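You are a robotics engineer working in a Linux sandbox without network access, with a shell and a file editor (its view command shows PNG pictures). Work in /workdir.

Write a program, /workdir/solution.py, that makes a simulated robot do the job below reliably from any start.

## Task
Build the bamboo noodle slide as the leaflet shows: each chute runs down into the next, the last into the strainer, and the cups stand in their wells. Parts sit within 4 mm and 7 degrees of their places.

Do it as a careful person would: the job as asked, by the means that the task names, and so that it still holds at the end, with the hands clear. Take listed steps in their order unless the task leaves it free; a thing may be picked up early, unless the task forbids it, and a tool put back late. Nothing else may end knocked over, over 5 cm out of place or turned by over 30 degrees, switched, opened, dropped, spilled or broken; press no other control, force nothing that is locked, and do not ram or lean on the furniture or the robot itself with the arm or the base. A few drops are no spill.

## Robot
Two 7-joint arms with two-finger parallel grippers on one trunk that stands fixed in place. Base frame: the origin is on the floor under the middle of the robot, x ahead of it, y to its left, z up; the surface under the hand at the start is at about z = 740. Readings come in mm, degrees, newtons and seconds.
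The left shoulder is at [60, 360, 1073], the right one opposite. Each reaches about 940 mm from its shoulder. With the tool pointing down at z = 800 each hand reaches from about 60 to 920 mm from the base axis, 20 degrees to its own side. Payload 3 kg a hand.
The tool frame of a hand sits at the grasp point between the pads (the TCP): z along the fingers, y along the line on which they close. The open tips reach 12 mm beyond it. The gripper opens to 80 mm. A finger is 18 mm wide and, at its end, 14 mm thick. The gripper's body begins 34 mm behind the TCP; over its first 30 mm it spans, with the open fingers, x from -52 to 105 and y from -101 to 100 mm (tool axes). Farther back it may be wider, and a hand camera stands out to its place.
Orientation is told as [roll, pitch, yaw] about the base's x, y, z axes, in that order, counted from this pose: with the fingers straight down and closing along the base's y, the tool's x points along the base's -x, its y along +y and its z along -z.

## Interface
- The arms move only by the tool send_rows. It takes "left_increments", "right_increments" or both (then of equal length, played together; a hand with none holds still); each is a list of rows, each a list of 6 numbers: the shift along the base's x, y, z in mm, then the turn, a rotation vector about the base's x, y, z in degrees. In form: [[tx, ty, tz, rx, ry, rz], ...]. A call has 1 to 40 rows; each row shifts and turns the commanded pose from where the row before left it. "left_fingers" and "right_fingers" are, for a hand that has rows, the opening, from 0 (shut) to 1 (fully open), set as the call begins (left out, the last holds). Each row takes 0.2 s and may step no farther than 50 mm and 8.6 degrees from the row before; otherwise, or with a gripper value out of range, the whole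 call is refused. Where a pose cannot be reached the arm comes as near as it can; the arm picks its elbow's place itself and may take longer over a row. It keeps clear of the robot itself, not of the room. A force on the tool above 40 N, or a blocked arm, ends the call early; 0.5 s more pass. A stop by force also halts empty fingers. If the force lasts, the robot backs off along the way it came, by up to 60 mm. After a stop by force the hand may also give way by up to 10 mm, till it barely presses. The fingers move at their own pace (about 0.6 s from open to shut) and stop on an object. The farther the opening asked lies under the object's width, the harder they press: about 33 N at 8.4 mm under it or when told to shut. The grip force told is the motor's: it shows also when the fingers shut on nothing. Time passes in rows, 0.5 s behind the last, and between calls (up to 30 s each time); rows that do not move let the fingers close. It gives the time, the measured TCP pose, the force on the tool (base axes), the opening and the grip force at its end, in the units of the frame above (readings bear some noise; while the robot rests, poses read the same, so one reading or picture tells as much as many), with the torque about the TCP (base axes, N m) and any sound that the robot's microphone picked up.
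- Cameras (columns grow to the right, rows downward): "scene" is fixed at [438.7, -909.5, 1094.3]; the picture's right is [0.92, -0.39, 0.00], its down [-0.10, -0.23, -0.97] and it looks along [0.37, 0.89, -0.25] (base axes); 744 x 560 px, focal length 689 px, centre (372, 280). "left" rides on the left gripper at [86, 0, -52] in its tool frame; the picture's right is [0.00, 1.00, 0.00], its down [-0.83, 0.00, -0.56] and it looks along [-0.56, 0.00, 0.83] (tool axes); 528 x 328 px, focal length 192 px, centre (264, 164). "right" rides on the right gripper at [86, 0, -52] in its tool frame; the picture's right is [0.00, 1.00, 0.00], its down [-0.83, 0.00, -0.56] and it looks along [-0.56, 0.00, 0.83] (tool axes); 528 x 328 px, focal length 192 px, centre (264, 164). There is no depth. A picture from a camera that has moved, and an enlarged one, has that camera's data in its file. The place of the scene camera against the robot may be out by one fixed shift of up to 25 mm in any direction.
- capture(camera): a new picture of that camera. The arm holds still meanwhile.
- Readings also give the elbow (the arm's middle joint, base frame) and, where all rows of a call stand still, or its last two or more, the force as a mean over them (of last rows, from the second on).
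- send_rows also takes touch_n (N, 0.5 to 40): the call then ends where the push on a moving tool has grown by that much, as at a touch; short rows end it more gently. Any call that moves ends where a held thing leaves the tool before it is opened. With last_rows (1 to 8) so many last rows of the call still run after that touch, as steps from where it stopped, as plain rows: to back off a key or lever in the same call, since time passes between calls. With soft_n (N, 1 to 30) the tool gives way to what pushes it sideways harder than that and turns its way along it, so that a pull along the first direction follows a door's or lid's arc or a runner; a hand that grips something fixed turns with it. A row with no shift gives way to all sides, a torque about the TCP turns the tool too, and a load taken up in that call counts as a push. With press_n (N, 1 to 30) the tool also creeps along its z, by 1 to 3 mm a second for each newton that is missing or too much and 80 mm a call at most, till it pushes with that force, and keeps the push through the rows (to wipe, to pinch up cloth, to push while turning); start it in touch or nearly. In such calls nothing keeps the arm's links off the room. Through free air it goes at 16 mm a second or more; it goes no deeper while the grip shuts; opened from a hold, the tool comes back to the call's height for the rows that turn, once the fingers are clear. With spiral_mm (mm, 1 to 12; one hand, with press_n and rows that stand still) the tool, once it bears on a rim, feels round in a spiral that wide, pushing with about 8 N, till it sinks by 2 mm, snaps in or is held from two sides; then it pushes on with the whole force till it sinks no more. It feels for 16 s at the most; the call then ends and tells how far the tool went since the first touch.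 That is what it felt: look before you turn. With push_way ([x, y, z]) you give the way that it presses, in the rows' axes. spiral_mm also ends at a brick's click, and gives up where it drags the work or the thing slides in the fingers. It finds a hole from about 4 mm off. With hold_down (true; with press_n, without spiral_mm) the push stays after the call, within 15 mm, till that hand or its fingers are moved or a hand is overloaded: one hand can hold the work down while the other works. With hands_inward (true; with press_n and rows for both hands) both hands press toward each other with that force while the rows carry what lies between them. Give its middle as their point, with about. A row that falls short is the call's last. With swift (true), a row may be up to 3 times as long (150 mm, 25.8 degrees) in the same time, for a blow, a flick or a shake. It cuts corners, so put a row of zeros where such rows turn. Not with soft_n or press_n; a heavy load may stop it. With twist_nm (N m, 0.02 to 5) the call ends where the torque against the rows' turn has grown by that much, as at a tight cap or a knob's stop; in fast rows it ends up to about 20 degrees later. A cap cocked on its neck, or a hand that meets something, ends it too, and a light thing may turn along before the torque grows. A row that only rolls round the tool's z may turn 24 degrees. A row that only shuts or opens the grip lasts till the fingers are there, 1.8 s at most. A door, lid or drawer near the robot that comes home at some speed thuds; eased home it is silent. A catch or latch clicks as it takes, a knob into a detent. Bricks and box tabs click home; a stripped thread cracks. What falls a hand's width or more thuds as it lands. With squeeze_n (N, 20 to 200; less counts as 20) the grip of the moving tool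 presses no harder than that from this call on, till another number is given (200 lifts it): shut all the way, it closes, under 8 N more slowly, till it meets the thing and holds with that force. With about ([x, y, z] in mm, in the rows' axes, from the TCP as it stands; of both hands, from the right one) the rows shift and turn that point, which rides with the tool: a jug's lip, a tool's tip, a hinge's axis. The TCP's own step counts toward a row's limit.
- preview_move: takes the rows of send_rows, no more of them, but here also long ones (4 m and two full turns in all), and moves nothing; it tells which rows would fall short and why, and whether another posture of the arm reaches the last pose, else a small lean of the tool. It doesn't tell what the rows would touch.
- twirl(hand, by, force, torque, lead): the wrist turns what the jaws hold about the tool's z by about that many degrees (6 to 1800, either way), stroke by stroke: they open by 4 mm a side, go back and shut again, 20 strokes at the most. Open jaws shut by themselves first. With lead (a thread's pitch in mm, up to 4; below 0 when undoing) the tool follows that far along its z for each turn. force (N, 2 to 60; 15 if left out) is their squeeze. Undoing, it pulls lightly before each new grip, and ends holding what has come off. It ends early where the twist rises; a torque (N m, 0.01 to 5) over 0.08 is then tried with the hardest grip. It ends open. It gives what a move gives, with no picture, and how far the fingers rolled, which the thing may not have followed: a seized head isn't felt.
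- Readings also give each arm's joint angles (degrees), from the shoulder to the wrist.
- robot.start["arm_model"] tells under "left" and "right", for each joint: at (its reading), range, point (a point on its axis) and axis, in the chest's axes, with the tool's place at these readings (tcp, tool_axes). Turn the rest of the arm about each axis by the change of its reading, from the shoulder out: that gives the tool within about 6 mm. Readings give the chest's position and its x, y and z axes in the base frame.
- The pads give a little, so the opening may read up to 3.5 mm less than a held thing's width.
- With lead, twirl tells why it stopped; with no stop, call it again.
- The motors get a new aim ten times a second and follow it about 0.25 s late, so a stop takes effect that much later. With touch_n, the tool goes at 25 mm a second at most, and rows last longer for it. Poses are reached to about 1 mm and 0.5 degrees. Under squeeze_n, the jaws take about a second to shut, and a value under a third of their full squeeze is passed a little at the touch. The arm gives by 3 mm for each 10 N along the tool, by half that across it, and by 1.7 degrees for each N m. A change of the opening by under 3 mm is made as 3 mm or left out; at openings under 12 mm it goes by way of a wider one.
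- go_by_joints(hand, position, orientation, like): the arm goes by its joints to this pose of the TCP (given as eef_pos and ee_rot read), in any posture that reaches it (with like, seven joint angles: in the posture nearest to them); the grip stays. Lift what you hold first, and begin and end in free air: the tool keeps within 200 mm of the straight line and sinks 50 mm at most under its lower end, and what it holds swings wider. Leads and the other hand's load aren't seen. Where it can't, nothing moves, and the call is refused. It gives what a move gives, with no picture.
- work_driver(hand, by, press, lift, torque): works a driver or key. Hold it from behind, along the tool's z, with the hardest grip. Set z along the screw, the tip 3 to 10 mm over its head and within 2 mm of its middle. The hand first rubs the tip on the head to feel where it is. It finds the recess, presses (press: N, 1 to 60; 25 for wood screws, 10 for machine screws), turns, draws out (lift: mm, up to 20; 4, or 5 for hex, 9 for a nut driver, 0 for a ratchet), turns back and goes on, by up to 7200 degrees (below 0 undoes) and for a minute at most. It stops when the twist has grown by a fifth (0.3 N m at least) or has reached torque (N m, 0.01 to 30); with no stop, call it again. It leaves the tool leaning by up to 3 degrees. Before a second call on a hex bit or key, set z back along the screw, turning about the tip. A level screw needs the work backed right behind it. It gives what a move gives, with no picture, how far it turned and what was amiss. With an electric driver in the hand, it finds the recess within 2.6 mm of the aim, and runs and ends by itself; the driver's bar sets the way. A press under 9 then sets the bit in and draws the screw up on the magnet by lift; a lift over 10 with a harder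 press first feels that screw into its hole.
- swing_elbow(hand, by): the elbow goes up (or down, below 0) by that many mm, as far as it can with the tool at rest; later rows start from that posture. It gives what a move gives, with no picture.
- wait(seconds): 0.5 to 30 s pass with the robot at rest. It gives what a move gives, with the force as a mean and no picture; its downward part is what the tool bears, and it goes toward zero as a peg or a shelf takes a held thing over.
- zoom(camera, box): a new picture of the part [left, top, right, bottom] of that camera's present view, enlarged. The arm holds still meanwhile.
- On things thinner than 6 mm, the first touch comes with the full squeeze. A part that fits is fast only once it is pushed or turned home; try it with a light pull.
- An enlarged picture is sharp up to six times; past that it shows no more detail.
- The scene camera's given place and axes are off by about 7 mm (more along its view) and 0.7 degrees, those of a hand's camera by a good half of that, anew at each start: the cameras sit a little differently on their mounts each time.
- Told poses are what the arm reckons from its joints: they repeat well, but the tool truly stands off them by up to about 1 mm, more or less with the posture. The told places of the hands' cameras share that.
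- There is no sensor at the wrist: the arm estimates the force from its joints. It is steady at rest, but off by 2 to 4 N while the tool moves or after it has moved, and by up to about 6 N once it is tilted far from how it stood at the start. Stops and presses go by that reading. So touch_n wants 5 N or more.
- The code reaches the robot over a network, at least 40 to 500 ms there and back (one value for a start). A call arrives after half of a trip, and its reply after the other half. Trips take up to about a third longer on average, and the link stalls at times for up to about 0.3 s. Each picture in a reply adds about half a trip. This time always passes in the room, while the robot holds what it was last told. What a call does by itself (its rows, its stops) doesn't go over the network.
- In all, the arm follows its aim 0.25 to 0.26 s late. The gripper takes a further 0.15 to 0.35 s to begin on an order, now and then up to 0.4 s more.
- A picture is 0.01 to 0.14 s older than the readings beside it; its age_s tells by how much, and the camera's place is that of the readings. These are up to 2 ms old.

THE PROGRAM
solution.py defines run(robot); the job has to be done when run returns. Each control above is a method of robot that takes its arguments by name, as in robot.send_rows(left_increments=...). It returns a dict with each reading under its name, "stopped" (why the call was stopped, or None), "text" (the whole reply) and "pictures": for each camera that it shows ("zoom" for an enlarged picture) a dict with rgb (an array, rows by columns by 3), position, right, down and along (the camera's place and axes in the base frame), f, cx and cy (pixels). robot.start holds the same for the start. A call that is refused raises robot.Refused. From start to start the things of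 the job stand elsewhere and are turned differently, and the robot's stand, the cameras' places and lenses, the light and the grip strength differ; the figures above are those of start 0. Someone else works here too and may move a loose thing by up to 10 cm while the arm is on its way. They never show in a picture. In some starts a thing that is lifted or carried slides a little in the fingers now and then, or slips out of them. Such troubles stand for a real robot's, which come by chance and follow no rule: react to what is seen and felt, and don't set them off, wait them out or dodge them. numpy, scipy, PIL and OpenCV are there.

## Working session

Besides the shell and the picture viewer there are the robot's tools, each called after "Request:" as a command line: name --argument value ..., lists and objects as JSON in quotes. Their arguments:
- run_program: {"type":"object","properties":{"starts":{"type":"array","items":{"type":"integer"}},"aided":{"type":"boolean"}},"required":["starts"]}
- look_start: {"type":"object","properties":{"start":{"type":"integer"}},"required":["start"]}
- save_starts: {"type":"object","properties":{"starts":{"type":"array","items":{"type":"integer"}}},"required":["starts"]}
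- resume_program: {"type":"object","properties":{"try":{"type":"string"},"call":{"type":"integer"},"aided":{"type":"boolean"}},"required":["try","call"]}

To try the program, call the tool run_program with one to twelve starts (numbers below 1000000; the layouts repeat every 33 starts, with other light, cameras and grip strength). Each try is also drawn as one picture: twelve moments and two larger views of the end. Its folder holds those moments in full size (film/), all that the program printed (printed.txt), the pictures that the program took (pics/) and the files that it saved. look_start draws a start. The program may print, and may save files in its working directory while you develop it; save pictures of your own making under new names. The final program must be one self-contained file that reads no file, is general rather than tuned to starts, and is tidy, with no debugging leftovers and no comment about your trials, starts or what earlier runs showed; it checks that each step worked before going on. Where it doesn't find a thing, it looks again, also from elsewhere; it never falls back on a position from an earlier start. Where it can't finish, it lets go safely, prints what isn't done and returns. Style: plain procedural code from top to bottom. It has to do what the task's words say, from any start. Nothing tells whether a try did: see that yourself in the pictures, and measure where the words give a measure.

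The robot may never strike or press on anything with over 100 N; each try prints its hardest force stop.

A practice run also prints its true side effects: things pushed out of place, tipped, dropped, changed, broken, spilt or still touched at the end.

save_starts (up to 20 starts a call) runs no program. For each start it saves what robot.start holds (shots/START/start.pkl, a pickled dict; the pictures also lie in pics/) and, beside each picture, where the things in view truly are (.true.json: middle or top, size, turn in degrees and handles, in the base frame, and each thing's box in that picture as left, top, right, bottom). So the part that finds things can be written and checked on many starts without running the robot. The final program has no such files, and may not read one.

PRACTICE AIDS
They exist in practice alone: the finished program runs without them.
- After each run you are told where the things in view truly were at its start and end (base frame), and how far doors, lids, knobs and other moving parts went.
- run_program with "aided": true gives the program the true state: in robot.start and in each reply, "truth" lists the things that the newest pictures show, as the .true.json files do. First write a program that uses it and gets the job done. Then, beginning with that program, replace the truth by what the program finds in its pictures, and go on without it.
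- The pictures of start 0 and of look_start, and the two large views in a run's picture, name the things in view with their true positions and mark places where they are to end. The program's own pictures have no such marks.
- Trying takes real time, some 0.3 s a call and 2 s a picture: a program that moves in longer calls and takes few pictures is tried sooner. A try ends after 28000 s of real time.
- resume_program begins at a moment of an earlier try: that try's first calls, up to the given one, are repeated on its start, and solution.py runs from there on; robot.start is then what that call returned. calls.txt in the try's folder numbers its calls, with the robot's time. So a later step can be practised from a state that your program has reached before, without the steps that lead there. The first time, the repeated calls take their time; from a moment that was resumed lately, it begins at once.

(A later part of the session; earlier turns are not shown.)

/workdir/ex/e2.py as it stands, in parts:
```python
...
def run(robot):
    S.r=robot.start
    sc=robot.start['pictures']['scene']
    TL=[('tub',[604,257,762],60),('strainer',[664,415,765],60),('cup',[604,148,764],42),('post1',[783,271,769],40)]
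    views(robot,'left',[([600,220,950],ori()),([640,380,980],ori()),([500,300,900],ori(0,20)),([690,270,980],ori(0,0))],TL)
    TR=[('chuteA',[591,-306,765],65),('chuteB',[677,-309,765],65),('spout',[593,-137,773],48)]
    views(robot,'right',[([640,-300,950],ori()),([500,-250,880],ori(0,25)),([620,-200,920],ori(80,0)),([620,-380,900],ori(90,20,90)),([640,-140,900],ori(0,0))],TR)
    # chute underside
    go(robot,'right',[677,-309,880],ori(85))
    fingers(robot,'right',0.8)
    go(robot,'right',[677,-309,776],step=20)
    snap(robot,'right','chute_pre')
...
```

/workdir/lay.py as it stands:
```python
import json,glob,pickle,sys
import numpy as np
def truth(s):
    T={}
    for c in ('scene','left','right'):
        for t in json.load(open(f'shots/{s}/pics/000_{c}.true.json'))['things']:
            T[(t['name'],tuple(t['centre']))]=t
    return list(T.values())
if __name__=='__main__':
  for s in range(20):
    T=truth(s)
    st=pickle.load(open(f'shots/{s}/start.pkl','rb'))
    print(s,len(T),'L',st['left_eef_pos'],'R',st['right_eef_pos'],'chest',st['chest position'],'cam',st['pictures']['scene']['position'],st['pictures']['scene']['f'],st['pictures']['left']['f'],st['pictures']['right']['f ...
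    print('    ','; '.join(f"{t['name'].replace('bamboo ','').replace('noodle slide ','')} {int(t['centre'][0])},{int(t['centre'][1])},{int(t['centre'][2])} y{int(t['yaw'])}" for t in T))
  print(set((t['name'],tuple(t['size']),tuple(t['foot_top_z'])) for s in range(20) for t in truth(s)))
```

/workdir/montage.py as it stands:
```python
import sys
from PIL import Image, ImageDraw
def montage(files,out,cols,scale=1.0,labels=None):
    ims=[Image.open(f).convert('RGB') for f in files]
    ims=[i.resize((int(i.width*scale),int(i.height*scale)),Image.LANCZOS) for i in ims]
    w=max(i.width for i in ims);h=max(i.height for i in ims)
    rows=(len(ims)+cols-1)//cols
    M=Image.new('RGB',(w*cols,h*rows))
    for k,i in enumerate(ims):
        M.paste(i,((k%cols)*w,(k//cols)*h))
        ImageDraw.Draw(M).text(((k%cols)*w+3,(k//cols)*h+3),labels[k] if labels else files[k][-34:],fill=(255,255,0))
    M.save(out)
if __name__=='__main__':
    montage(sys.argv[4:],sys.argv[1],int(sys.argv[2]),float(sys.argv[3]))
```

```bash
cd /workdir; mkdir -p src; cat > src/a_geom.py <<'E'
# ---------------------------------------------------------------- poses and shapes

def turn(vector):
    """Rotation matrix of a rotation vector in degrees."""
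    return Rotation.from_rotvec(np.radians(np.asarray(vector, float))).as_matrix()


def turn_of(matrix):
    return np.degrees(Rotation.from_matrix(matrix[:3, :3]).as_rotvec())


def frame(place=(0, 0, 0), axes=None):
    pose = np.eye(4)
    pose[:3, 3] = place
    if axes is not None:
        pose[:3, :3] = axes
    return pose


def upright(x, y, z, yaw=0.0):
    return frame((x, y, z), turn((0, 0, yaw)))


def inverse(pose):
    return frame(-pose[:3, :3].T @ pose[:3, 3], pose[:3, :3].T)


def carry(pose, points):
    return np.asarray(points, float) @ pose[:3, :3].T + pose[:3, 3]


def shifted(pose, shift):
    return frame(pose[:3, 3] + shift, pose[:3, :3])


def nudged(pose, step):
    """The pose shifted by step[:3] and turned about its own origin by step[3:]."""
    return frame(pose[:3, 3] + step[:3], turn(step[3:]) @ pose[:3, :3])


def difference(pose, origin):
    return np.r_[pose[:3, 3] - origin[:3, 3], turn_of(pose[:3, :3] @ origin[:3, :3].T)]


def yaw_of(pose):
    return np.degrees(np.arctan2(pose[1, 0], pose[0, 0]))


def lean_of(pose):
    return np.degrees(np.arccos(np.clip(pose[2, 2], -1, 1)))


def unit(vectors):
    vectors = np.asarray(vectors, float)
    return vectors / np.maximum(np.linalg.norm(vectors, axis=-1, keepdims=True), 1e-9)


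def ring(radius, z, count=24, first=0.0, last=360.0):
    angles = np.radians(np.linspace(first, last, count, endpoint=last - first < 360))
    return np.c_[radius * np.cos(angles), radius * np.sin(angles), np.full(count, float(z))]


def rectangle(half_x, half_y, z):
    return np.array([[half_x, half_y, z], [-half_x, half_y, z], [-half_x, -half_y, z], [half_x, -half_y, z]], float)


def block(xs, ys, zs):
    return np.array([[x, y, z] for x in xs for y in ys for z in zs], float)


def solid(*corners):
    """A convex body, kept as its corners and its bounding planes."""
    corners = np.vstack(corners)
    hull = ConvexHull(corners)
    planes = hull.equations[np.unique(hull.equations.round(3), axis=0, return_index=True)[1]]
    corners = corners[hull.vertices]
    middle = (corners.min(0) + corners.max(0)) / 2
    return dict(corners=corners, planes=planes, middle=middle, radius=np.linalg.norm(corners - middle, axis=1).max())


def line(a, b, count, margin=0.08):
    """Edge samples: rows of point and direction."""
    a, b = np.asarray(a, float), np.asarray(b, float)
    share = np.linspace(margin, 1 - margin, count)[:, None]
    return np.c_[a + share * (b - a), np.tile(unit(b - a), (count, 1))]


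def outline(corners, count, margin=0.2):
    return np.vstack([line(a, b, count, margin) for a, b in zip(corners, np.roll(corners, -1, 0))])


def circle(radius, z, count, first=0.0, last=360.0):
    points = ring(radius, z, count, first, last)
    return np.c_[points, unit(np.cross((0, 0, 1), points))]


def placed(pose, edges):
    return np.c_[carry(pose, edges[:, :3]), edges[:, 3:] @ pose[:3, :3].T]


def barrel(r0, z0, r1, z1, count, pose=None, half=False):
    """A round wall, whose outline depends on where it is seen from."""
    return dict(r0=r0, z0=z0, r1=r1, z1=z1, count=count, pose=np.eye(4) if pose is None else pose, half=half)


def barrel_edges(wall, eye):
    eye = carry(inverse(wall["pose"]), eye)
    radius = wall["r0"] + (wall["r1"] - wall["r0"]) * (eye[2] - wall["z0"]) / (wall["z1"] - wall["z0"])
    ratio = radius / max(np.hypot(eye[0], eye[1]), 1e-6)
    edges, seen = [], []
    for side in (1, -1):
        angle = np.arctan2(eye[1], eye[0]) + side * np.arccos(np.clip(ratio, -1, 1))
        c, s = np.cos(angle), np.sin(angle)
        edges.append(line((wall["r0"] * c, wall["r0"] * s, wall["z0"]), (wall["r1"] * c, wall["r1"] * s, wall["z1"]),
                          wall["count"]))
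        seen += [abs(ratio) < 0.95 and not (wall["half"] and c < 0.12)] * wall["count"]
    return placed(wall["pose"], np.vstack(edges)), np.array(seen)
E
cat > pmodels.py <<'E'
import numpy as np
from scipy.spatial import ConvexHull
from scipy.spatial.transform import Rotation
exec(open('src/a_geom.py').read())
G=dict(pw=7.3,pc=2.8,ph=16.,pz=3.5,
 bx=190.,by=98.5,bh=22.,p1x=98,p1y=-60,p2x=145,p2y=13,p3x=68,p3y=61,p4x=-54,p4y=61,p5x=-153,p5y=61,
 tx=4.6,ty=-48,tr=48,w1x=-84,w1y=-63,w2x=-154,w2y=-63,w3x=-119,w3y=-2,wr=23.5,
 pr=16.5,prt=14.5,
 cr=27.,cri=24.,cr0=22.,ch=48.,cb0=9.,cb1=38.,
 ur=49.5,uri=45.,ur0=46.,uh=44.,
 sr=49.5,sri=38.,sh=36.,sth=2.,sr0=33.,sr1=40.,skr=8.,sk0=38.,sk1=50.,
 kR=22.,kRi=18.5,ka=-70.,kb=70.,kz=43.,ks=6.,kr=17.,kh=20.,kw=4.,
 oR=26.,oRi=22.5,o0=20.,o1=66.,orr=17.,opr=5.5,opz=30.,ops=10.,opl=54.)
def peg(g,z,solids=True):
    w,c,h,pz=g['pw'],g['pc'],g['ph'],g['pz']
    a,b,t=rectangle(w,w,z),rectangle(w,w,z+h-pz),rectangle(w-c,w-c,z+h)
    e=[outline(a,3),outline(b,3),outline(t,3)]+[line(p,q,3,.2) for p,q in zip(a,b)]+[line(p,q,1,.5) for p,q in zip(b,t)]
    return np.vstack(e),np.vstack([a,b,t])
def board(g):
    z=g['bh']; top=rectangle(g['bx'],g['by'],z); bot=rectangle(g['bx'],g['by'],0)
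    e=[outline(top,24,.03)]+[line(p,q,3,.2) for p,q in zip(top,bot)]; s=[np.vstack([top,bot])]
    pe,pv=peg(g,z)
    for k in '12345':
        T=upright(g['p%sx'%k],g['p%sy'%k],0); e.append(placed(T,pe)); s.append(carry(T,pv))
    e.append(placed(upright(g['tx'],g['ty'],0),circle(g['tr'],z,48)))
    for k in '123': e.append(placed(upright(g['w%sx'%k],g['w%sy'%k],0),circle(g['wr'],z,24)))
    return dict(edges=np.vstack(e),walls=[],clouds=s)
def post(g,H):
    z=H-g['ph']; pe,pv=peg(g,z); r=g['pr']
    return dict(edges=np.vstack([pe,circle(r,0,32),circle(g['prt'],z,32)]),walls=[barrel(r,0,r,z,int(z/6))],clouds=[np.vstack([ring(r,0),ring(r,z)]),pv])
def cup(g):
    f=lambda z:g['cr0']+(g['cr']-g['cr0'])*z/g['ch']
    return dict(edges=np.vstack([circle(g['cr'],g['ch'],40),circle(g['cri'],g['ch'],40),circle(g['cr0'],0,32),circle(f(g['cb0']),g['cb0'],32),circle(f(g['cb1']),g['cb1'],32)]),
      walls=[barrel(g['cr0'],0,g['cr'],g['ch'],8)],clouds=[np.vstack([ring(g['cr0'],0),ring(g['cr'],g['ch'])])])
def tub(g):
    return dict(edges=np.vstack([circle(g['ur'],g['uh'],60),circle(g['uri'],g['uh'],60),circle(g['ur0'],0,48)]),
      walls=[barrel(g['ur0'],0,g['ur'],g['uh'],8)],clouds=[np.vstack([ring(g['ur0'],0),ring(g['ur'],g['uh'])])])
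def strainer(g):
    z=g['sh']-g['sth']
    return dict(edges=np.vstack([circle(g['sr'],g['sh'],60),circle(g['sri'],g['sh'],60),circle(g['sr0'],0,48)]),
      walls=[barrel(g['sr0'],0,g['sr1'],z,8),barrel(g['skr'],g['sk0'],g['skr'],g['sk1']-2,4)],clouds=[np.vstack([ring(g['sr0'],0),ring(g['sr1'],z)]),np.vstack([ring(g['sr'],z),ring(g['sr'],g['sh'])]),np.vstack([ring(g['skr'],g['sk0']),ring(g['skr'],g['sk1'])])])
def chute(g):
    T=frame((0,0,g['kz']),turn((0,90+g['ks'],0)))   # z along the run, x down
    R,Ri,a,b,w=g['kR'],g['kRi'],g['ka'],g['kb'],g['kw']
    e=[line((0,s*R,a),(0,s*R,b),16,.04) for s in (1,-1)]+[line((0,s*Ri,a+w),(0,s*Ri,b),16,.04) for s in (1,-1)]
    e+=[line((0,-R,a),(0,R,a),8),line((0,-Ri,a+w),(0,Ri,a+w),8),circle(R,a,14,-80,80),circle(R,b,14,-80,80),circle(Ri,b,14,-80,80)]
    e+=[line((0,s*R,b),(0,s*Ri,b),1,.5) for s in (1,-1)]
    return dict(edges=np.vstack([placed(T,np.vstack(e)),circle(g['kr'],0,32)]),walls=[barrel(R,a,R,b,16,T,True),barrel(g['kr'],0,g['kr'],g['kh'],5)],
      clouds=[carry(T,np.vstack([ring(R,a,13,-90,90),ring(R,b,13,-90,90)])),np.vstack([ring(g['kr'],0),ring(g['kr'],g['kh'])])])
def spout(g):
    T=frame((0,0,g['opz']),turn((0,90+g['ops'],0)))
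    R=g['oR']
    return dict(edges=np.vstack([circle(R,g['o1'],40),circle(g['oRi'],g['o1'],40),circle(R,g['o0'],40),circle(g['orr'],0,32),placed(T,circle(g['opr'],g['opl'],12))]),
      walls=[barrel(R,g['o0'],R,g['o1'],8),barrel(g['orr'],0,g['orr'],g['o0'],4),barrel(g['opr'],28,g['opr'],g['opl'],8,T)],
      clouds=[np.vstack([ring(R,g['o0']),ring(R,g['o1'])]),np.vstack([ring(g['orr'],0),ring(g['orr'],g['o0'])]),carry(T,np.vstack([ring(g['opr'],20,12),ring(g['opr'],g['opl'],12)]))])
MK=dict(board=board,cup=cup,tub=tub,strainer=strainer,chute=chute,spout=spout)
for i in range(5): MK['post%d'%(i+1)]=(lambda g,H=58+43*i:post(g,H))
E
cat > geofit.py <<'E'
import pickle,cv2,sys,json
from pmodels import *
from PIL import Image
from montage import montage
from lay import truth
NM={'noodle slide board':'board','shortest bamboo post':'post1','short bamboo post':'post2','medium bamboo post':'post3','tall bamboo post':'post4','tallest bamboo post':'post5','bamboo chute':'chute','bamboo water spout':'spout','wooden tub':'tub','red strainer':'strainer','dipping cup':'cup'}
objs=[]
for t in truth(0):
    k=NM[t['name']]; T=upright(*t['centre'][:2],740,t['yaw'])
    if k=='spout': T=T@frame((-14,0,0))
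    objs.append([k,T])
views=[]
def add(e,camname):
    c=list(e[1]['pictures'].values())[0]
    A=np.c_[c['right'],c['down'],c['along']]; u,_,vt=np.linalg.svd(A)
    views.append(dict(rgb=c['rgb'],T=frame(c['position'],u@vt),f=c['f'],cx=c['cx'],cy=c['cy'],cam=camname,tag=e[0]))
for r,rng in (('003',[]),('004',range(2,14)),('005',range(38))):
    if r=='003':
        for n in ('008','009','010','012','013'):
            c=json.load(open(f'runs/003_start0/pics/{n}_zoom.json')); c['rgb']=np.array(Image.open(f'runs/003_start0/pics/{n}_zoom.png').convert('RGB'))
            add(('s',{'pictures':{'z':c}}),2)
        continue
    L=pickle.load(open(f'runs/{r}_start0/log.pkl','rb'))
    for i in rng:
        if 'zoom' in L[i][1]['pictures']: add(L[i],0 if (r=='004' or i<20) else 1)
shots={}
for v in views: v['shot']=shots.setdefault(tuple(v['T'][:3,3].round(1)),len(shots)); v['img']=cv2.GaussianBlur(v['rgb'].astype(np.float32),(0,0),1.0)
keys=list(G); nG=len(keys)
x=np.zeros(nG+18+6*len(shots)+3*len(objs)+1)
sig=np.r_[np.full(nG,3.),[3,3,3,.4,.4,.4]*2,[15,15,15,.7,.7,.7],[.4,.4,.4,.08,.08,.08]*len(shots),[.5,.5,.5]*len(objs),.3]
for k in ('bx','by'): sig[keys.index(k)]=.3
for k in ('ch','uh','o1'): sig[keys.index(k)]=.2
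oS=nG+18; oO=oS+6*len(shots)
if len(sys.argv)>1: x=np.load('geo_x.npy')
def state(x):
    g={k:G[k]+x[i] for i,k in enumerate(keys)}
    return g
def campose(x,v):
    c=x[nG+6*v['cam']:][:6]; s=x[oS+6*v['shot']:][:6]
    return nudged(v['T'],s)@frame(c[:3],turn(c[3:]))
def objpose(x,j):
    d=x[oO+3*j:][:3]; return nudged(objs[j][1],np.r_[d[0],d[1],x[-1],0,0,d[2]])
def samples(m,T,eye):
    e=[m['edges']];s=[np.ones(len(e[0]),bool)]
    for w in m['walls']:
        a,b=barrel_edges(w,carry(inverse(T),eye)); e.append(a); s.append(b)
    return placed(T,np.vstack(e)),np.concatenate(s)
def proj(v,C,P):
    q=carry(inverse(C),P); return q[:,:2]/q[:,2:]*v['f']+[v['cx']-.5,v['cy']-.5],q[:,2]
def hidden(P,eye,sol):
    h=np.zeros(len(P),bool)
    for T,s in sol:
        Ti=inverse(T); p=carry(Ti,P); e=carry(Ti,eye)
        a=p@s['planes'][:,:3].T+s['planes'][:,3]+.25; b=s['planes'][:,:3]@e+s['planes'][:,3]+.25
        with np.errstate(all='ignore'):
            t=a/(a-b)
        lo=np.where(a>0,np.where(b>0,2,t),0).max(1); hi=np.where((b>0)&(a<=0),t,1).min(1)
        h|=lo<hi
    return h
def measure(v,uv,n,L):
    t=np.c_[-n[:,1],n[:,0]]; o=np.arange(-L-1,L+2); prof=0
    for s in (-1.5,0,1.5):
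        p=(uv+s*t)[:,None]+o[None,:,None]*n[:,None]
        prof=prof+cv2.remap(v['img'],p[...,0].astype(np.float32),p[...,1].astype(np.float32),cv2.INTER_LINEAR,borderMode=cv2.BORDER_REPLICATE)/3
    g=np.linalg.norm(prof[:,2:]-prof[:,:-2],axis=2)/2
    pk=np.zeros_like(g); pk[:,1:-1]=np.where((g[:,1:-1]>=g[:,2:])&(g[:,1:-1]>=g[:,:-2]),g[:,1:-1],0)
    k=(np.sqrt(pk)*np.exp(-.5*(o[1:-1]/(L*.5))**2)).argmax(1).clip(1,2*L-1); i=np.arange(len(uv))
    a,b,c=g[i,k-1],g[i,k],g[i,k+1]
    return o[1:-1][k]+.5*(a-c)/np.minimum(a-2*b+c,-1e-6),pk[i,k]
def draw(x,out,sel):
    g=state(x); M={k:f(g) for k,f in MK.items()}
    sol=[(objpose(x,j),solid(c)) for j,(k,_) in enumerate(objs) for c in M[k]['clouds']]
    fs=[]
    for i in sel:
        v=views[i]; C=campose(x,v); im=v['rgb'].copy()
        for j,(k,_) in enumerate(objs):
            E,ok=samples(M[k],objpose(x,j),C[:3,3]); uv,z=proj(v,C,E[:,:3]); ok&=(z>10)&~hidden(E[:,:3],C[:3,3],sol)
            for p in uv[ok&(abs(uv)<2000).all(1)]: cv2.circle(im,(int(p[0]*8),int(p[1]*8)),10,(255,0,255),-1,cv2.LINE_AA,3)
        Image.fromarray(im).save(f'/tmp/g{i}.png'); fs.append(f'/tmp/g{i}.png')
    montage(fs,out,3,1)
if __name__=='__main__':
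  for it,Lmm in enumerate([6,5,4,3,3,2,2,1.5,1.5,1,1] if len(sys.argv)==1 else [float(a) for a in sys.argv[1:]]):
    g=state(x); M={k:f(g) for k,f in MK.items()}
    dM=[]
    for k in keys:
        g2=dict(g); g2[k]+=.01; dM.append({n:f(g2) for n,f in MK.items()})
    sol=[(objpose(x,j),solid(c)) for j,(k,_) in enumerate(objs) for c in M[k]['clouds']]
    H=np.diag(1/sig**2); b=-x/sig**2; rs=[]
    for v in views:
        C=campose(x,v); eye=C[:3,3]; h,w=v['rgb'].shape[:2]
        for j,(k,_) in enumerate(objs):
            T=objpose(x,j); E,ok=samples(M[k],T,eye); uv,z=proj(v,C,E[:,:3])
            ok&=(z>10)&(uv>4).all(1)&(uv<[w-5,h-5]).all(1)
            if ok.sum()<8: continue
            ok[ok]=~hidden(E[ok,:3],eye,sol)
            if ok.sum()<8: continue
            E=E[ok];uv=uv[ok];z=z[ok]
            t=unit(proj(v,C,E[:,:3]+.1*E[:,3:])[0]-uv); n=np.c_[-t[:,1],t[:,0]]
            s=v['f']/np.median(z); d,st=measure(v,uv,n,int(max(3,Lmm*s)))
            J=np.zeros((len(uv),len(x)))
            for i,kk in enumerate(keys):
                E2=samples(dM[i][k],T,eye)[0]
                if len(E2)==len(ok): J[:,i]=((proj(v,C,E2[ok,:3])[0]-uv)*n).sum(1)/.01
            for i in list(range(nG+6*v['cam'],nG+6*v['cam']+6))+list(range(oS+6*v['shot'],oS+6*v['shot']+6))+list(range(oO+3*j,oO+3*j+3))+[len(x)-1]:
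                x2=x.copy(); x2[i]+=.01
                J[:,i]=((proj(v,campose(x2,v),carry(objpose(x2,j)@inverse(T),E[:,:3]))[0]-uv)*n).sum(1)/.01
            sc=max(.7,Lmm*s*.35); wt=(st>3)/(1+(d/sc)**2)**2/max(sc,1.5)**2
            H+=J.T@(J*wt[:,None]); b+=J.T@(wt*d); rs+=list(d[st>3])
    x+=np.linalg.solve(H,b); print(it,len(rs),np.median(np.abs(rs)).round(2),flush=True)
  np.save('geo_x.npy',x)
  print({k:round(float(v),2) for k,v in state(x).items()}); print(x[nG:oS].reshape(3,6).round(2)); print(x[oS:oO].reshape(-1,6).round(2)); print(x[oO:-1].reshape(-1,3).round(1).tolist(),x[-1])
  draw(x,'/tmp/m.png',[0,1,2,3,4]); draw(x,'/tmp/m2.png',[5,6,10,13,14,16,21,22,23,24,29,32,34,37,40])
E
time python3 geofit.py
```

```text
0 10891 3.28
1 10707 2.28
2 10524 1.63
3 10091 1.19
4 10157 1.08
5 9402 0.89
6 9423 0.8
7 9044 0.66
8 9053 0.58
9 8670 0.46
10 8663 0.43
{'pw': 7.56, 'pc': 1.93, 'ph': 16.05, 'pz': 3.01, 'bx': 190.22, 'by': 98.7, 'bh': 21.54, 'p1x': 96.3, 'p1y': -57.7, 'p2x': 144.19, 'p2y': 15.58, 'p3x': 67.02, 'p3y': 63.82, 'p4x': -53.31, 'p4y': 60.1, 'p5x': -152.24, 'p5y': 60.36, 'tx': 2.96, 'ty': -46.55, 'tr': 47.28, 'w1x': -83.3, 'w1y': -60.41, 'w2x': -152.39, 'w2y': -60.43, 'w3x': -118.4, 'w3y': -0.33, 'wr': 23.48, 'pr': 16.81, 'prt': 16.39, 'cr': 26.31, 'cri': 25.32, 'cr0': 20.85, 'ch': 47.78, 'cb0': 7.39, 'cb1': 36.07, 'ur': 49.29, 'uri': 45.56, 'ur0': 45.09, 'uh': 43.75, 'sr': 49.53, 'sri': 38.91, 'sh': 34.75, 'sth': 1.97, 'sr0': 33.41, 'sr1': 39.87, 'skr': 8.07, 'sk0': 38.0, 'sk1': 50.0, 'kR': 20.07, 'kRi': 20.06, 'ka': -69.5, 'kb': 70.32, 'kz': 41.52, 'ks': 7.05, 'kr': 17.27, 'kh': 20.0, 'kw': 1.78, 'oR': 24.96, 'oRi': 23.17, 'o0': 20.56, 'o1': 66.24, 'orr': 16.65, 'opr': 3.99, 'opz': 32.3, 'ops': 8.51, 'opl': 53.92}
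[[ 0.23 -1.18  4.45 -0.14 -0.02 -0.17]
 [-0.67  0.72  0.49 -0.27 -0.16  0.11]
 [ 2.68 -3.48 -4.89 -0.2  -0.11  0.06]]
[[ 0.   -0.    0.   -0.    0.    0.  ]
 [-0.16  0.14  0.12  0.    0.01 -0.03]
 [-0.21  0.1   0.04 -0.    0.03 -0.03]
 [-0.32 -0.26 -0.09 -0.06  0.07 -0.04]
 [-0.32 -0.12  0.02 -0.03  0.04 -0.07]
 [-0.29 -0.53 -0.07 -0.07  0.05 -0.03]
 [-0.17 -0.14  0.05 -0.06  0.06 -0.05]
 [-0.07  0.15 -0.05  0.01  0.01  0.01]
 [-0.15  0.12 -0.07  0.01  0.03  0.04]
 [-0.07  0.27  0.09  0.02  0.04  0.04]
 [ 0.08  0.13  0.    0.02 -0.    0.06]
 [-0.25  0.2  -0.09  0.04  0.02  0.05]
 [ 0.11  0.14  0.02  0.06  0.01  0.07]
 [ 0.08 -0.06 -0.06  0.03 -0.    0.04]
 [-0.09  0.41  0.14  0.06  0.01 -0.01]
 [-0.2  -0.01  0.46  0.   -0.03  0.08]
 [-0.06  0.11 -0.12  0.04  0.04  0.01]
 [-0.08  0.16 -0.19  0.02  0.02 -0.01]
 [ 0.3  -0.17 -0.08 -0.03 -0.05 -0.03]
 [ 0.18  0.43 -0.5   0.07 -0.01 -0.07]
 [ 0.05 -0.15  0.58 -0.08 -0.03  0.03]
 [ 0.38 -0.02 -0.26  0.04  0.02  0.02]]
[[-0.2, -0.7, 0.2], [0.1, -0.3, -0.1], [0.1, -0.2, -0.0], [0.1, -0.1, 0.0], [0.5, -0.0, 0.0], [-0.3, -0.2, -0.0], [0.1, -0.2, 0.5], [0.3, 0.1, 0.3], [0.4, -0.4, 0.4], [0.1, 0.1, -0.4], [0.3, 0.3, -0.0], [-0.3, 0.4, 0.0], [0.2, 0.1, -0.0], [-0.1, 0.3, 0.0], [0.4, -0.1, -0.0], [0.2, -0.3, 0.0]] 0.03134759074385189
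real	0m28.612s
user	0m49.002s
sys	0m0.295s
```

View /tmp/m2.png

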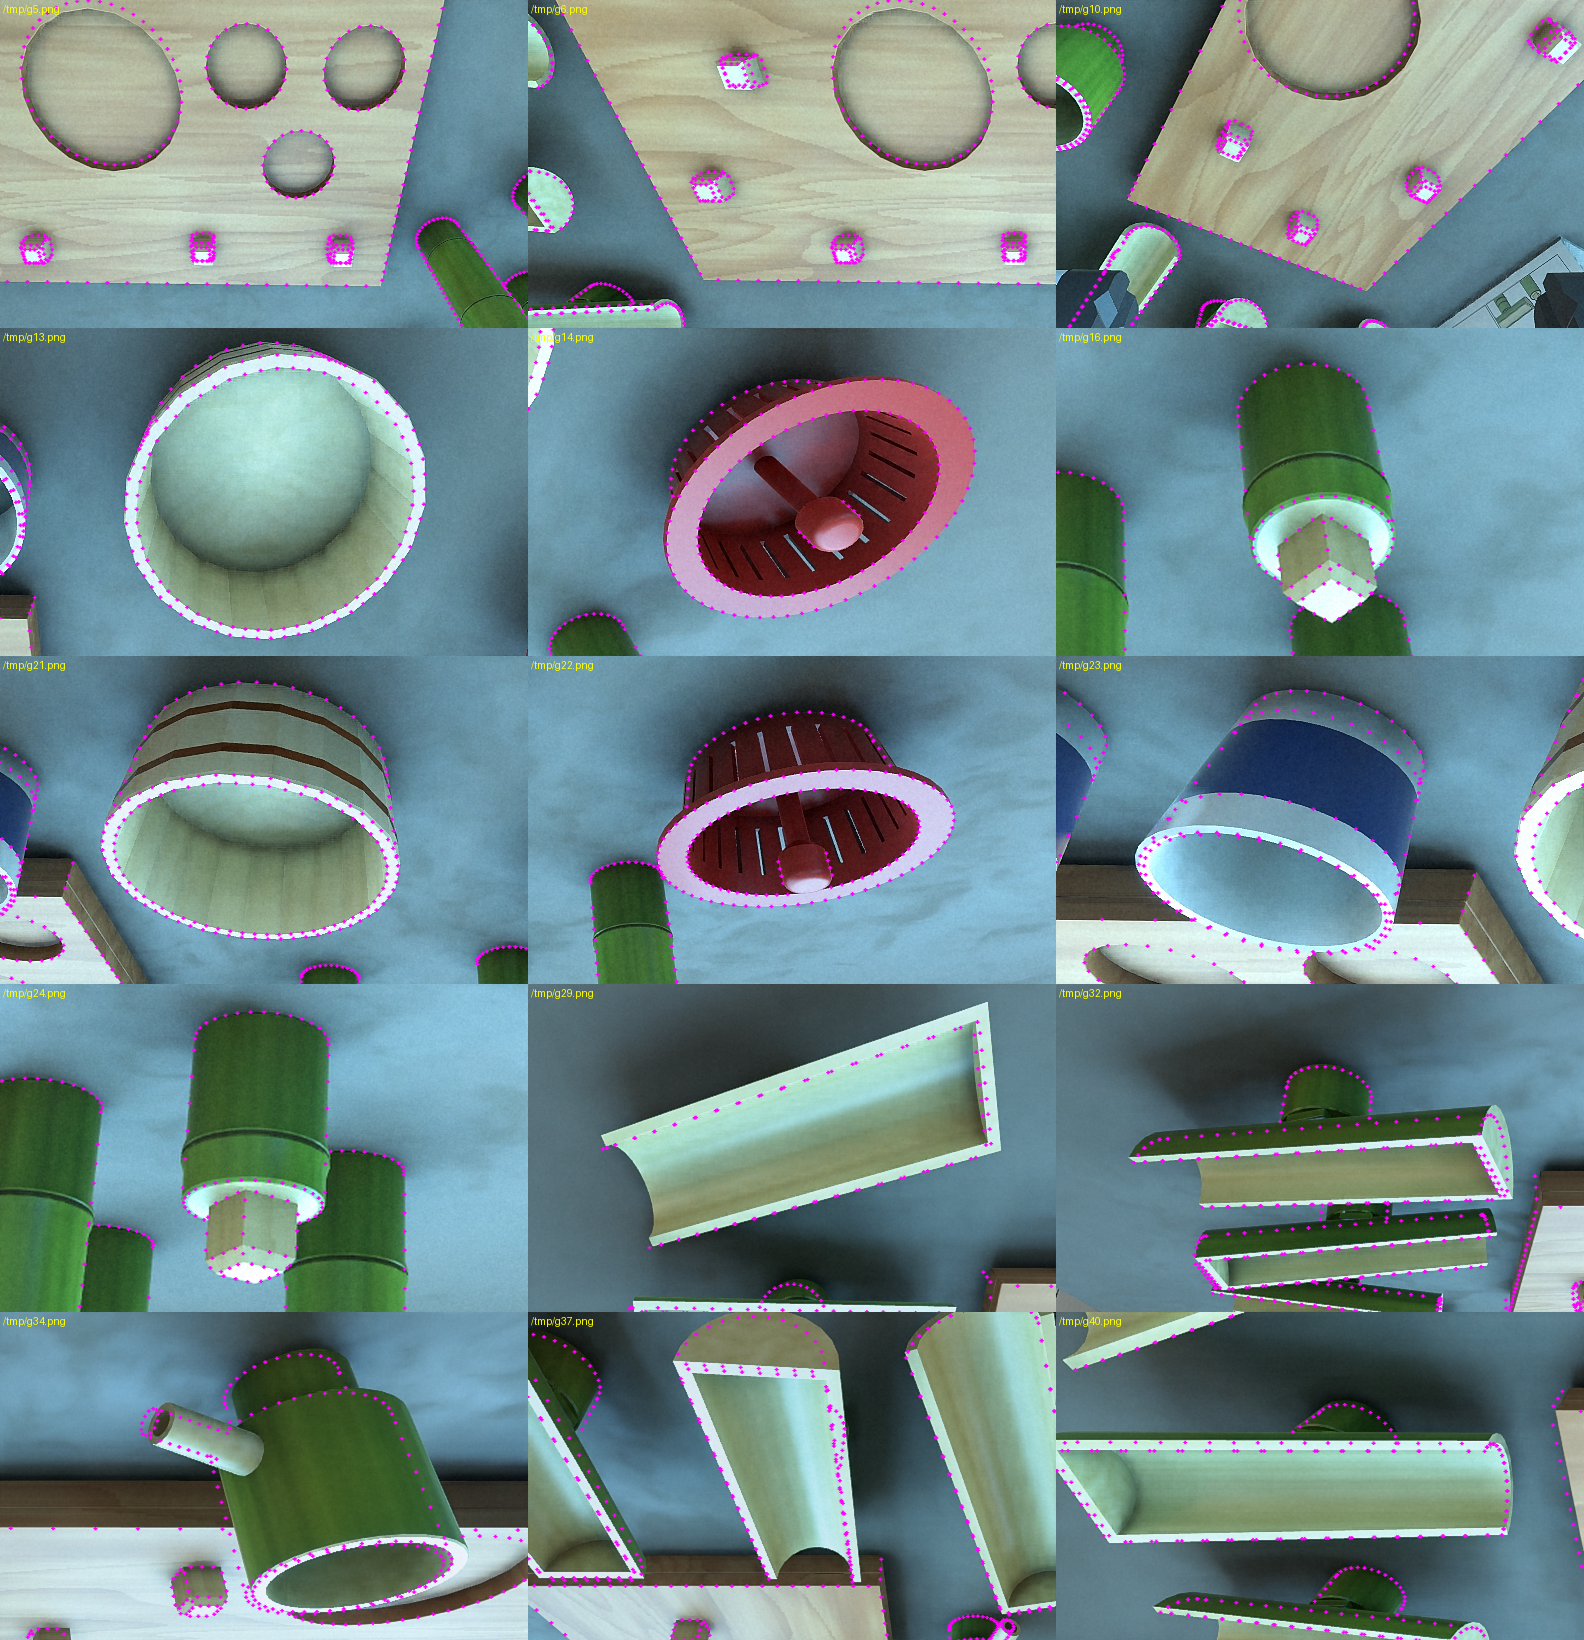

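```bash
cd /workdir; python3 - <<'E'
import re
s=open('src/a_geom.py').read()
i=s.index('def line(')
s=s[:i]+'''def line(a, b, count, tint=ANY, toward=(0, 0, 0), margin=0.08):
    """Edge samples: rows of point, direction, a way into the face beside it, and that face's tint."""
    a, b = np.asarray(a, float), np.asarray(b, float)
    share = np.linspace(margin, 1 - margin, count)[:, None]
    return np.c_[a + share * (b - a), np.tile(np.r_[unit(b - a), toward, tint], (count, 1))]


def outline(corners, count, tint=ANY, margin=0.2):
    return np.vstack([line(a, b, count, tint, unit(corners.mean(0) - (a + b) / 2), margin)
                      for a, b in zip(corners, np.roll(corners, -1, 0))])


def circle(radius, z, count, tint=ANY, outward=0.0, upward=0.0, first=0.0, last=360.0):
    points = ring(radius, z, count, first, last)
    along = unit(np.cross((0, 0, 1), points))
    return np.c_[points, along, outward * np.cross(along, (0, 0, 1)) + (0, 0, upward), np.full(count, tint)]


def placed(pose, edges):
    axes = pose[:3, :3].T
    return np.c_[carry(pose, edges[:, :3]), edges[:, 3:6] @ axes, edges[:, 6:9] @ axes, edges[:, 9]]


def barrel(r0, z0, r1, z1, count, tint=ANY, pose=None, half=False):
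    """A round wall, whose outline depends on where it is seen from."""
    return dict(r0=r0, z0=z0, r1=r1, z1=z1, count=count, tint=tint, half=half,
                pose=np.eye(4) if pose is None else pose)


def barrel_edges(wall, eye):
    eye = carry(inverse(wall["pose"]), eye)
    radius = wall["r0"] + (wall["r1"] - wall["r0"]) * (eye[2] - wall["z0"]) / (wall["z1"] - wall["z0"])
    ratio = radius / max(np.hypot(eye[0], eye[1]), 1e-6)
    edges, seen = [], []
    for side in (1, -1):
        angle = np.arctan2(eye[1], eye[0]) + side * np.arccos(np.clip(ratio, -1, 1))
        c, s = np.cos(angle), np.sin(angle)
        edges.append(line((wall["r0"] * c, wall["r0"] * s, wall["z0"]), (wall["r1"] * c, wall["r1"] * s, wall["z1"]),
                          wall["count"], wall["tint"], (-c, -s, 0)))
        seen += [abs(ratio) < 0.95 and not (wall["half"] and c < 0.12)] * wall["count"]
    return placed(wall["pose"], np.vstack(edges)), np.array(seen)
'''
s='''ANY, BRIGHT, DARK, GREEN, RED, BLUE, WARM = range(7)
TINTS = np.array([[0, 0, 0], [1, 1, 1], [-1, -1, -1], [-0.5, 1, -0.5], [1, -0.5, -0.5], [-0.7, -0.3, 1], [1, 0, -1]])

'''+s
open('src/a_geom.py','w').write(s)
E
cat > pmodels.py <<'E'
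import numpy as np
from scipy.spatial import ConvexHull
from scipy.spatial.transform import Rotation
exec(open('src/a_geom.py').read())
G=dict(pw=7.5,pc=2.5,ph=16.,pz=3.5,
 bx=190.,by=98.5,bh=22.,p1x=96,p1y=-57.5,p2x=144,p2y=15.5,p3x=67,p3y=63.5,p4x=-53,p4y=60,p5x=-152,p5y=60,
 tx=3,ty=-44,tr=47.5,w1x=-83,w1y=-60.5,w2x=-152,w2y=-60.5,w3x=-118,w3y=-.5,wr=23.5,
 pr=16.8,prt=15.,
 cr=27.,cri=24.,cr0=21.,ch=48.,cb0=11.,cb1=36.,
 ur=49.5,uri=45.5,ur0=45.,uh=44.,
 sr=49.5,sri=39.,sh=35.,sth=2.,sr0=33.,sr1=40.,skr=8.,sk0=38.,sk1=50.,
 kR=22.,kRi=18.5,ka=-70.,kb=70.,kz=41.5,ks=7.,kr=17.,kh=20.,kw=4.,
 oR=26.,oRi=22.5,o0=20.,o1=66.,orr=17.,opr=5.5,opz=32.,ops=10.,opl=54.)
def peg(g,z,solids=True):
    w,c,h,pz=g['pw'],g['pc'],g['ph'],g['pz']
    a,b,t=rectangle(w,w,z),rectangle(w,w,z+h-pz),rectangle(w-c,w-c,z+h)
    e=[outline(a,3),outline(b,3),outline(t,3,BRIGHT)]+[line(p,q,3,margin=.2) for p,q in zip(a,b)]+[line(p,q,1,margin=.5) for p,q in zip(b,t)]
    return np.vstack(e),np.vstack([a,b,t])
def board(g):
    z=g['bh']; top=rectangle(g['bx'],g['by'],z); bot=rectangle(g['bx'],g['by'],0)
    e=[outline(top,24,WARM,.03)]+[line(p,q,3,margin=.2) for p,q in zip(top,bot)]; s=[np.vstack([top,bot])]
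    pe,pv=peg(g,z)
    for k in '12345':
        T=upright(g['p%sx'%k],g['p%sy'%k],0); e.append(placed(T,pe)); s.append(carry(T,pv))
    e.append(placed(upright(g['tx'],g['ty'],0),circle(g['tr'],z,48,BRIGHT,1)))
    for k in '123': e.append(placed(upright(g['w%sx'%k],g['w%sy'%k],0),circle(g['wr'],z,24,BRIGHT,1)))
    return dict(edges=np.vstack(e),walls=[],clouds=s)
def post(g,H):
    z=H-g['ph']; pe,pv=peg(g,z); r=g['pr']
    return dict(edges=np.vstack([pe,circle(r,0,32,GREEN,0,1),circle(g['prt'],z,32,BRIGHT,-1)]),walls=[barrel(r,0,r,z,int(z/6),GREEN)],clouds=[np.vstack([ring(r,0),ring(r,z)]),pv])
def cup(g):
    f=lambda z:g['cr0']+(g['cr']-g['cr0'])*z/g['ch']
    return dict(edges=np.vstack([circle(g['cr'],g['ch'],40,BRIGHT,-1),circle(g['cri'],g['ch'],40,BRIGHT,1),circle(g['cr0'],0,32),circle(f(g['cb0']),g['cb0'],32,DARK,0,1),circle(f(g['cb1']),g['cb1'],32,DARK,0,-1)]),
      walls=[barrel(g['cr0'],0,g['cr'],g['ch'],8)],clouds=[np.vstack([ring(g['cr0'],0),ring(g['cr'],g['ch'])])])
def tub(g):
    return dict(edges=np.vstack([circle(g['ur'],g['uh'],60,BRIGHT,-1),circle(g['uri'],g['uh'],60,BRIGHT,1),circle(g['ur0'],0,48,WARM,0,1)]),
      walls=[barrel(g['ur0'],0,g['ur'],g['uh'],8,WARM)],clouds=[np.vstack([ring(g['ur0'],0),ring(g['ur'],g['uh'])])])
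def strainer(g):
    z=g['sh']-g['sth']
    return dict(edges=np.vstack([circle(g['sr'],g['sh'],60),circle(g['sri'],g['sh'],60,BRIGHT,1),circle(g['sr0'],0,48,RED,0,1)]),
      walls=[barrel(g['sr0'],0,g['sr1'],z,8,RED),barrel(g['skr'],g['sk0'],g['skr'],g['sk1']-2,4)],clouds=[np.vstack([ring(g['sr0'],0),ring(g['sr1'],z)]),np.vstack([ring(g['sr'],z),ring(g['sr'],g['sh'])]),np.vstack([ring(g['skr'],g['sk0']),ring(g['skr'],g['sk1'])])])
def chute(g):
    T=frame((0,0,g['kz']),turn((0,90+g['ks'],0)))   # z along the run, x down
    R,Ri,a,b,w=g['kR'],g['kRi'],g['ka'],g['kb'],g['kw']
    e=[line((0,s*R,a),(0,s*R,b),16,BRIGHT,(0,-s,0),.04) for s in (1,-1)]+[line((0,s*Ri,a+w),(0,s*Ri,b),16,BRIGHT,(0,s,0),.04) for s in (1,-1)]
    e+=[line((0,-R,a),(0,R,a),8,BRIGHT,(0,0,1)),line((0,-Ri,a+w),(0,Ri,a+w),8,BRIGHT,(0,0,-1)),circle(R,a,14,WARM,-1,0,-80,80),circle(R,b,14,ANY,0,0,-80,80),circle(Ri,b,14,BRIGHT,0,-1,-80,80)]
    e+=[line((0,s*R,b),(0,s*Ri,b),1,BRIGHT,(0,0,-1),.5) for s in (1,-1)]
    return dict(edges=np.vstack([placed(T,np.vstack(e)),circle(g['kr'],0,32,GREEN,0,1)]),walls=[barrel(R,a,R,b,16,GREEN,T,True),barrel(g['kr'],0,g['kr'],g['kh'],5,GREEN)],
      clouds=[carry(T,np.vstack([ring(R,a,13,-90,90),ring(R,b,13,-90,90)])),np.vstack([ring(g['kr'],0),ring(g['kr'],g['kh'])])])
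def spout(g):
    T=frame((0,0,g['opz']),turn((0,90+g['ops'],0)))
    R=g['oR']
    return dict(edges=np.vstack([circle(R,g['o1'],40,BRIGHT,-1),circle(g['oRi'],g['o1'],40,BRIGHT,1),circle(R,g['o0'],40,GREEN,0,1),circle(g['orr'],0,32,GREEN,0,1),placed(T,circle(g['opr'],g['opl'],12,BRIGHT,0,-1))]),
      walls=[barrel(R,g['o0'],R,g['o1'],8,GREEN),barrel(g['orr'],0,g['orr'],g['o0'],4,GREEN),barrel(g['opr'],28,g['opr'],g['opl'],8,BRIGHT,T)],
      clouds=[np.vstack([ring(R,g['o0']),ring(R,g['o1'])]),np.vstack([ring(g['orr'],0),ring(g['orr'],g['o0'])]),carry(T,np.vstack([ring(g['opr'],20,12),ring(g['opr'],g['opl'],12)]))])
MK=dict(board=board,cup=cup,tub=tub,strainer=strainer,chute=chute,spout=spout)
for i in range(5): MK['post%d'%(i+1)]=(lambda g,H=58+43*i:post(g,H))
E
python3 - <<'E'
s=open('/workdir/geofit.py').read()
s=s.replace("def measure(v,uv,n,L):","def measure(v,uv,n,L,pol):")
s=s.replace("g=np.linalg.norm(prof[:,2:]-prof[:,:-2],axis=2)/2","dg=(prof[:,2:]-prof[:,:-2])/2; g=np.linalg.norm(dg,axis=2); lg=np.log(prof+10); lg=lg[:,2:]-lg[:,:-2]; gate=((lg*pol[:,None]).sum(2)>=0)")
s=s.replace("g[:,1:-1],0)\n","g[:,1:-1],0); pk*=gate\n")
s=s.replace("E[:,3:])[0]-uv); n=np.c_[-t[:,1],t[:,0]]","E[:,3:6])[0]-uv); n=np.c_[-t[:,1],t[:,0]]; pol=TINTS[E[:,9].astype(int)]*np.sign(((proj(v,C,E[:,:3]+.1*E[:,6:9])[0]-uv)*n).sum(1))[:,None]")
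s=s.replace("int(max(3,Lmm*s)))","int(max(3,Lmm*s)),pol)")
s=s.replace("H=np.diag(1/sig**2); b=-x/sig**2","sg=sig.copy()\n    if Lmm>3: sg[:nG]=.003\n    H=np.diag(1/sg**2); b=-x/sg**2")
s=s.replace("[6,5,4,3,3,2,2,1.5,1.5,1,1]","[10,10,8,8,6,6,4,4,3,3,3,3,2,2,2,1.5,1.5,1,1]")
s=s.replace("; print(x[oS:oO].reshape(-1,6).round(2))","; print(x[oS:oO].reshape(-1,6).std(0).round(2))")
s=s.replace("draw(x,'/tmp/m.png',[0,1,2,3,4]); draw(x,'/tmp/m2.png',[5,6,10,13,14,16,21,22,23,24,29,32,34,37,40])","draw(x,'/tmp/m2.png',[5,10,22,23,24,29,32,34,37])")
open('/workdir/geofit.py','w').write(s)
E
python3 geofit.py | tail -9
```

```text
16 9002 0.23
17 8890 0.22
18 8890 0.22
{'pw': 7.54, 'pc': 1.95, 'ph': 16.05, 'pz': 3.04, 'bx': 189.8, 'by': 98.48, 'bh': 21.66, 'p1x': 95.79, 'p1y': -56.33, 'p2x': 144.05, 'p2y': 15.62, 'p3x': 67.04, 'p3y': 63.71, 'p4x': -52.86, 'p4y': 59.51, 'p5x': -152.02, 'p5y': 61.07, 'tx': 3.97, 'ty': -42.28, 'tr': 47.18, 'w1x': -82.89, 'w1y': -60.3, 'w2x': -151.9, 'w2y': -60.34, 'w3x': -117.94, 'w3y': -0.34, 'wr': 23.43, 'pr': 16.79, 'prt': 15.42, 'cr': 26.97, 'cri': 24.34, 'cr0': 20.94, 'ch': 47.16, 'cb0': 11.73, 'cb1': 36.94, 'ur': 49.23, 'uri': 45.5, 'ur0': 45.06, 'uh': 43.86, 'sr': 49.48, 'sri': 38.87, 'sh': 34.67, 'sth': 1.97, 'sr0': 33.46, 'sr1': 39.85, 'skr': 8.06, 'sk0': 38.0, 'sk1': 50.0, 'kR': 22.08, 'kRi': 18.18, 'ka': -69.78, 'kb': 70.37, 'kz': 41.4, 'ks': 6.99, 'kr': 16.77, 'kh': 20.0, 'kw': 4.14, 'oR': 25.95, 'oRi': 22.35, 'o0': 21.69, 'o1': 66.21, 'orr': 16.8, 'opr': 6.21, 'opz': 36.27, 'ops': 10.47, 'opl': 54.04}
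[[ 0.19 -0.69  4.8  -0.1   0.04 -0.26]
 [-3.05  1.46  3.2  -0.41 -0.02  0.21]
 [11.73 -4.74  9.93 -0.28 -0.65  0.57]]
[0.14 0.14 0.09 0.02 0.03 0.01]
[[0.3, -0.1, 0.3], [0.2, -0.1, -0.1], [-0.0, 0.0, -0.0], [0.2, 0.2, -0.0], [0.4, 0.0, 0.0], [-0.1, 0.0, 0.0], [0.0, -1.0, 0.5], [-0.5, 1.4, 0.4], [-0.0, -1.2, -0.2], [-0.4, 0.5, 0.3], [0.2, -0.1, -0.4], [0.0, 0.4, -0.0], [0.3, -0.0, -0.0], [-0.3, 0.3, -0.0], [0.5, 0.1, 0.0], [0.3, 0.3, -0.0]] 0.24353300253280233
```

View /tmp/m2.png

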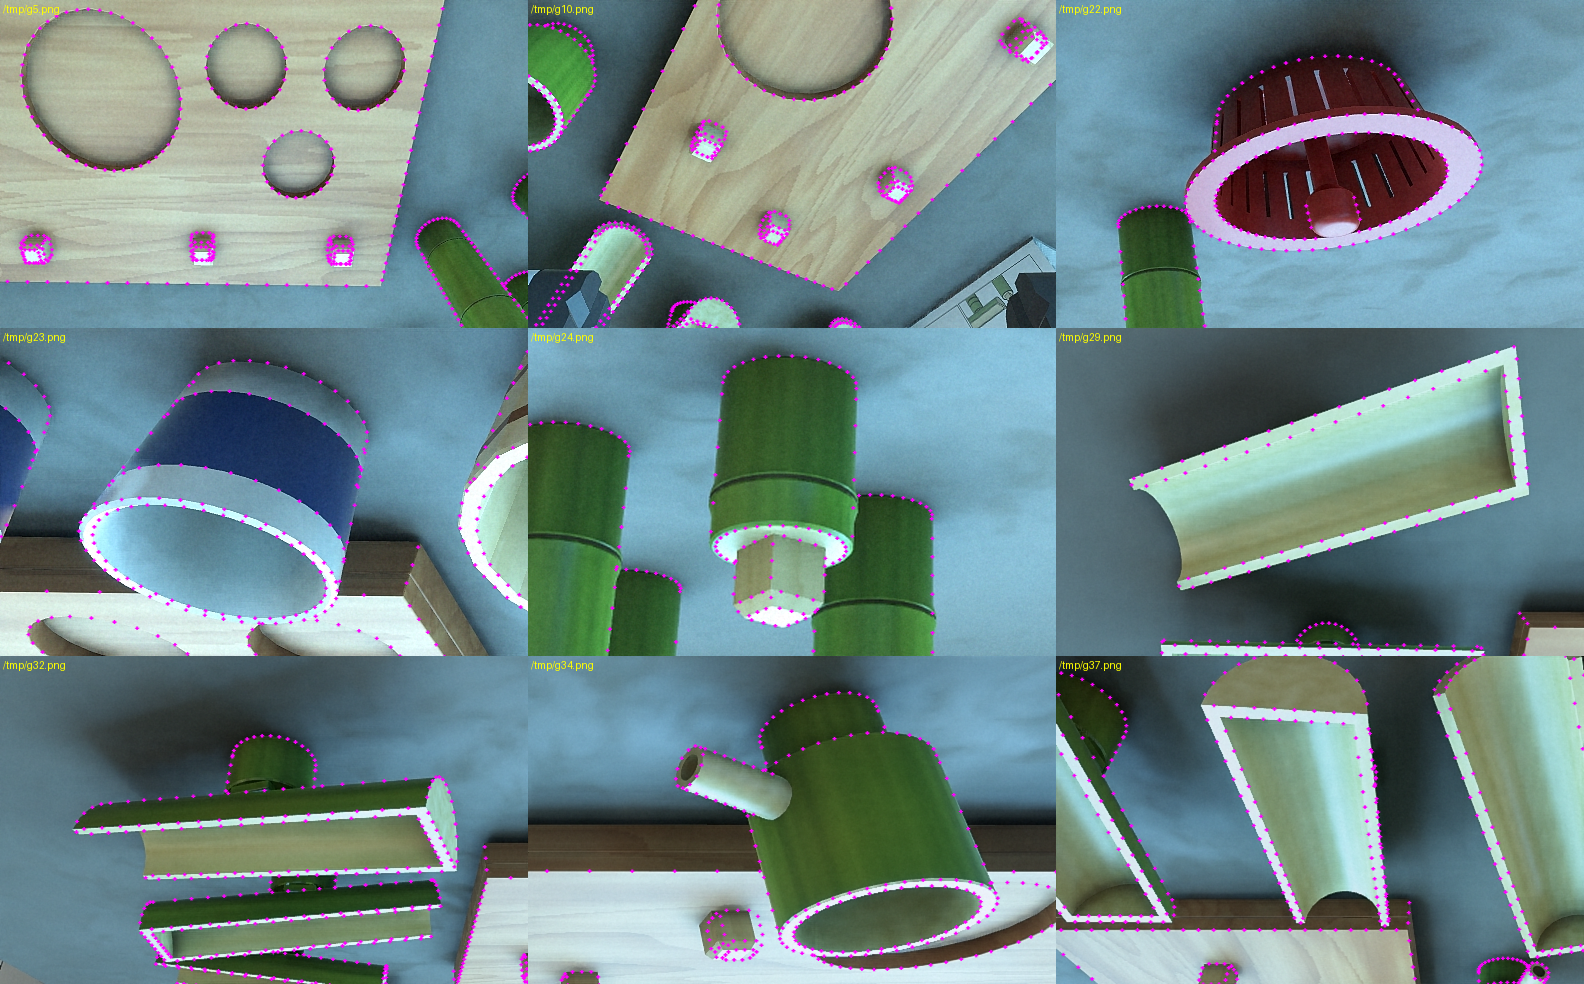

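```bash
cd /workdir; python3 - <<'E'
import numpy as np
from pmodels import G
x=np.load('geo_x.npy'); k=list(G)
for n,v in dict(p4y=63.7,p5y=63.7,p1x=99,p1y=-57).items(): x[k.index(n)]=v-G[n]
np.save('geo_x.npy',x)
E
sed -i 's/draw(x,.\/tmp\/m2.png.,\[.*\])/draw(x,"\/tmp\/m2.png",[4,34,9])/' geofit.py
python3 geofit.py 3 3 3 2 2 2 1.5 1.5 1 1 1 | tail -7
```

```text
10 9048 0.21
{'pw': 7.55, 'pc': 1.95, 'ph': 16.05, 'pz': 3.02, 'bx': 189.79, 'by': 98.46, 'bh': 21.71, 'p1x': 99.09, 'p1y': -56.42, 'p2x': 144.02, 'p2y': 15.63, 'p3x': 67.03, 'p3y': 63.69, 'p4x': -52.9, 'p4y': 63.67, 'p5x': -152.97, 'p5y': 63.66, 'tx': 3.95, 'ty': -42.29, 'tr': 47.17, 'w1x': -82.9, 'w1y': -60.3, 'w2x': -151.9, 'w2y': -60.35, 'w3x': -117.93, 'w3y': -0.36, 'wr': 23.43, 'pr': 16.78, 'prt': 15.42, 'cr': 26.97, 'cri': 24.35, 'cr0': 20.95, 'ch': 47.14, 'cb0': 11.71, 'cb1': 36.92, 'ur': 49.22, 'uri': 45.49, 'ur0': 45.07, 'uh': 43.84, 'sr': 49.48, 'sri': 38.87, 'sh': 34.66, 'sth': 1.97, 'sr0': 33.47, 'sr1': 39.85, 'skr': 8.06, 'sk0': 38.0, 'sk1': 50.0, 'kR': 22.09, 'kRi': 18.18, 'ka': -69.75, 'kb': 70.39, 'kz': 41.39, 'ks': 6.99, 'kr': 16.79, 'kh': 20.0, 'kw': 4.14, 'oR': 25.95, 'oRi': 22.34, 'o0': 21.71, 'o1': 66.21, 'orr': 16.78, 'opr': 6.21, 'opz': 36.22, 'ops': 10.37, 'opl': 54.03}
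[[ 0.2  -0.72  4.81 -0.11  0.04 -0.26]
 [-3.03  1.45  3.22 -0.41 -0.02  0.21]
 [ 9.92 -4.97 11.27 -0.29 -0.56  0.55]]
[0.14 0.15 0.09 0.02 0.03 0.02]
[[0.3, -0.1, 0.3], [0.2, -0.1, -0.1], [0.0, 0.1, -0.0], [0.2, 0.2, -0.0], [0.4, 0.0, 0.0], [-0.0, 0.0, 0.0], [0.0, -1.0, 0.5], [-0.5, 1.4, 0.4], [-0.0, -1.2, -0.1], [-0.5, 0.5, 0.2], [0.3, -0.1, -0.4], [0.0, 0.4, 0.0], [0.3, -0.0, -0.0], [-0.3, 0.3, -0.0], [0.5, 0.0, 0.0], [0.3, 0.3, 0.0]] 0.24535849802604384
```

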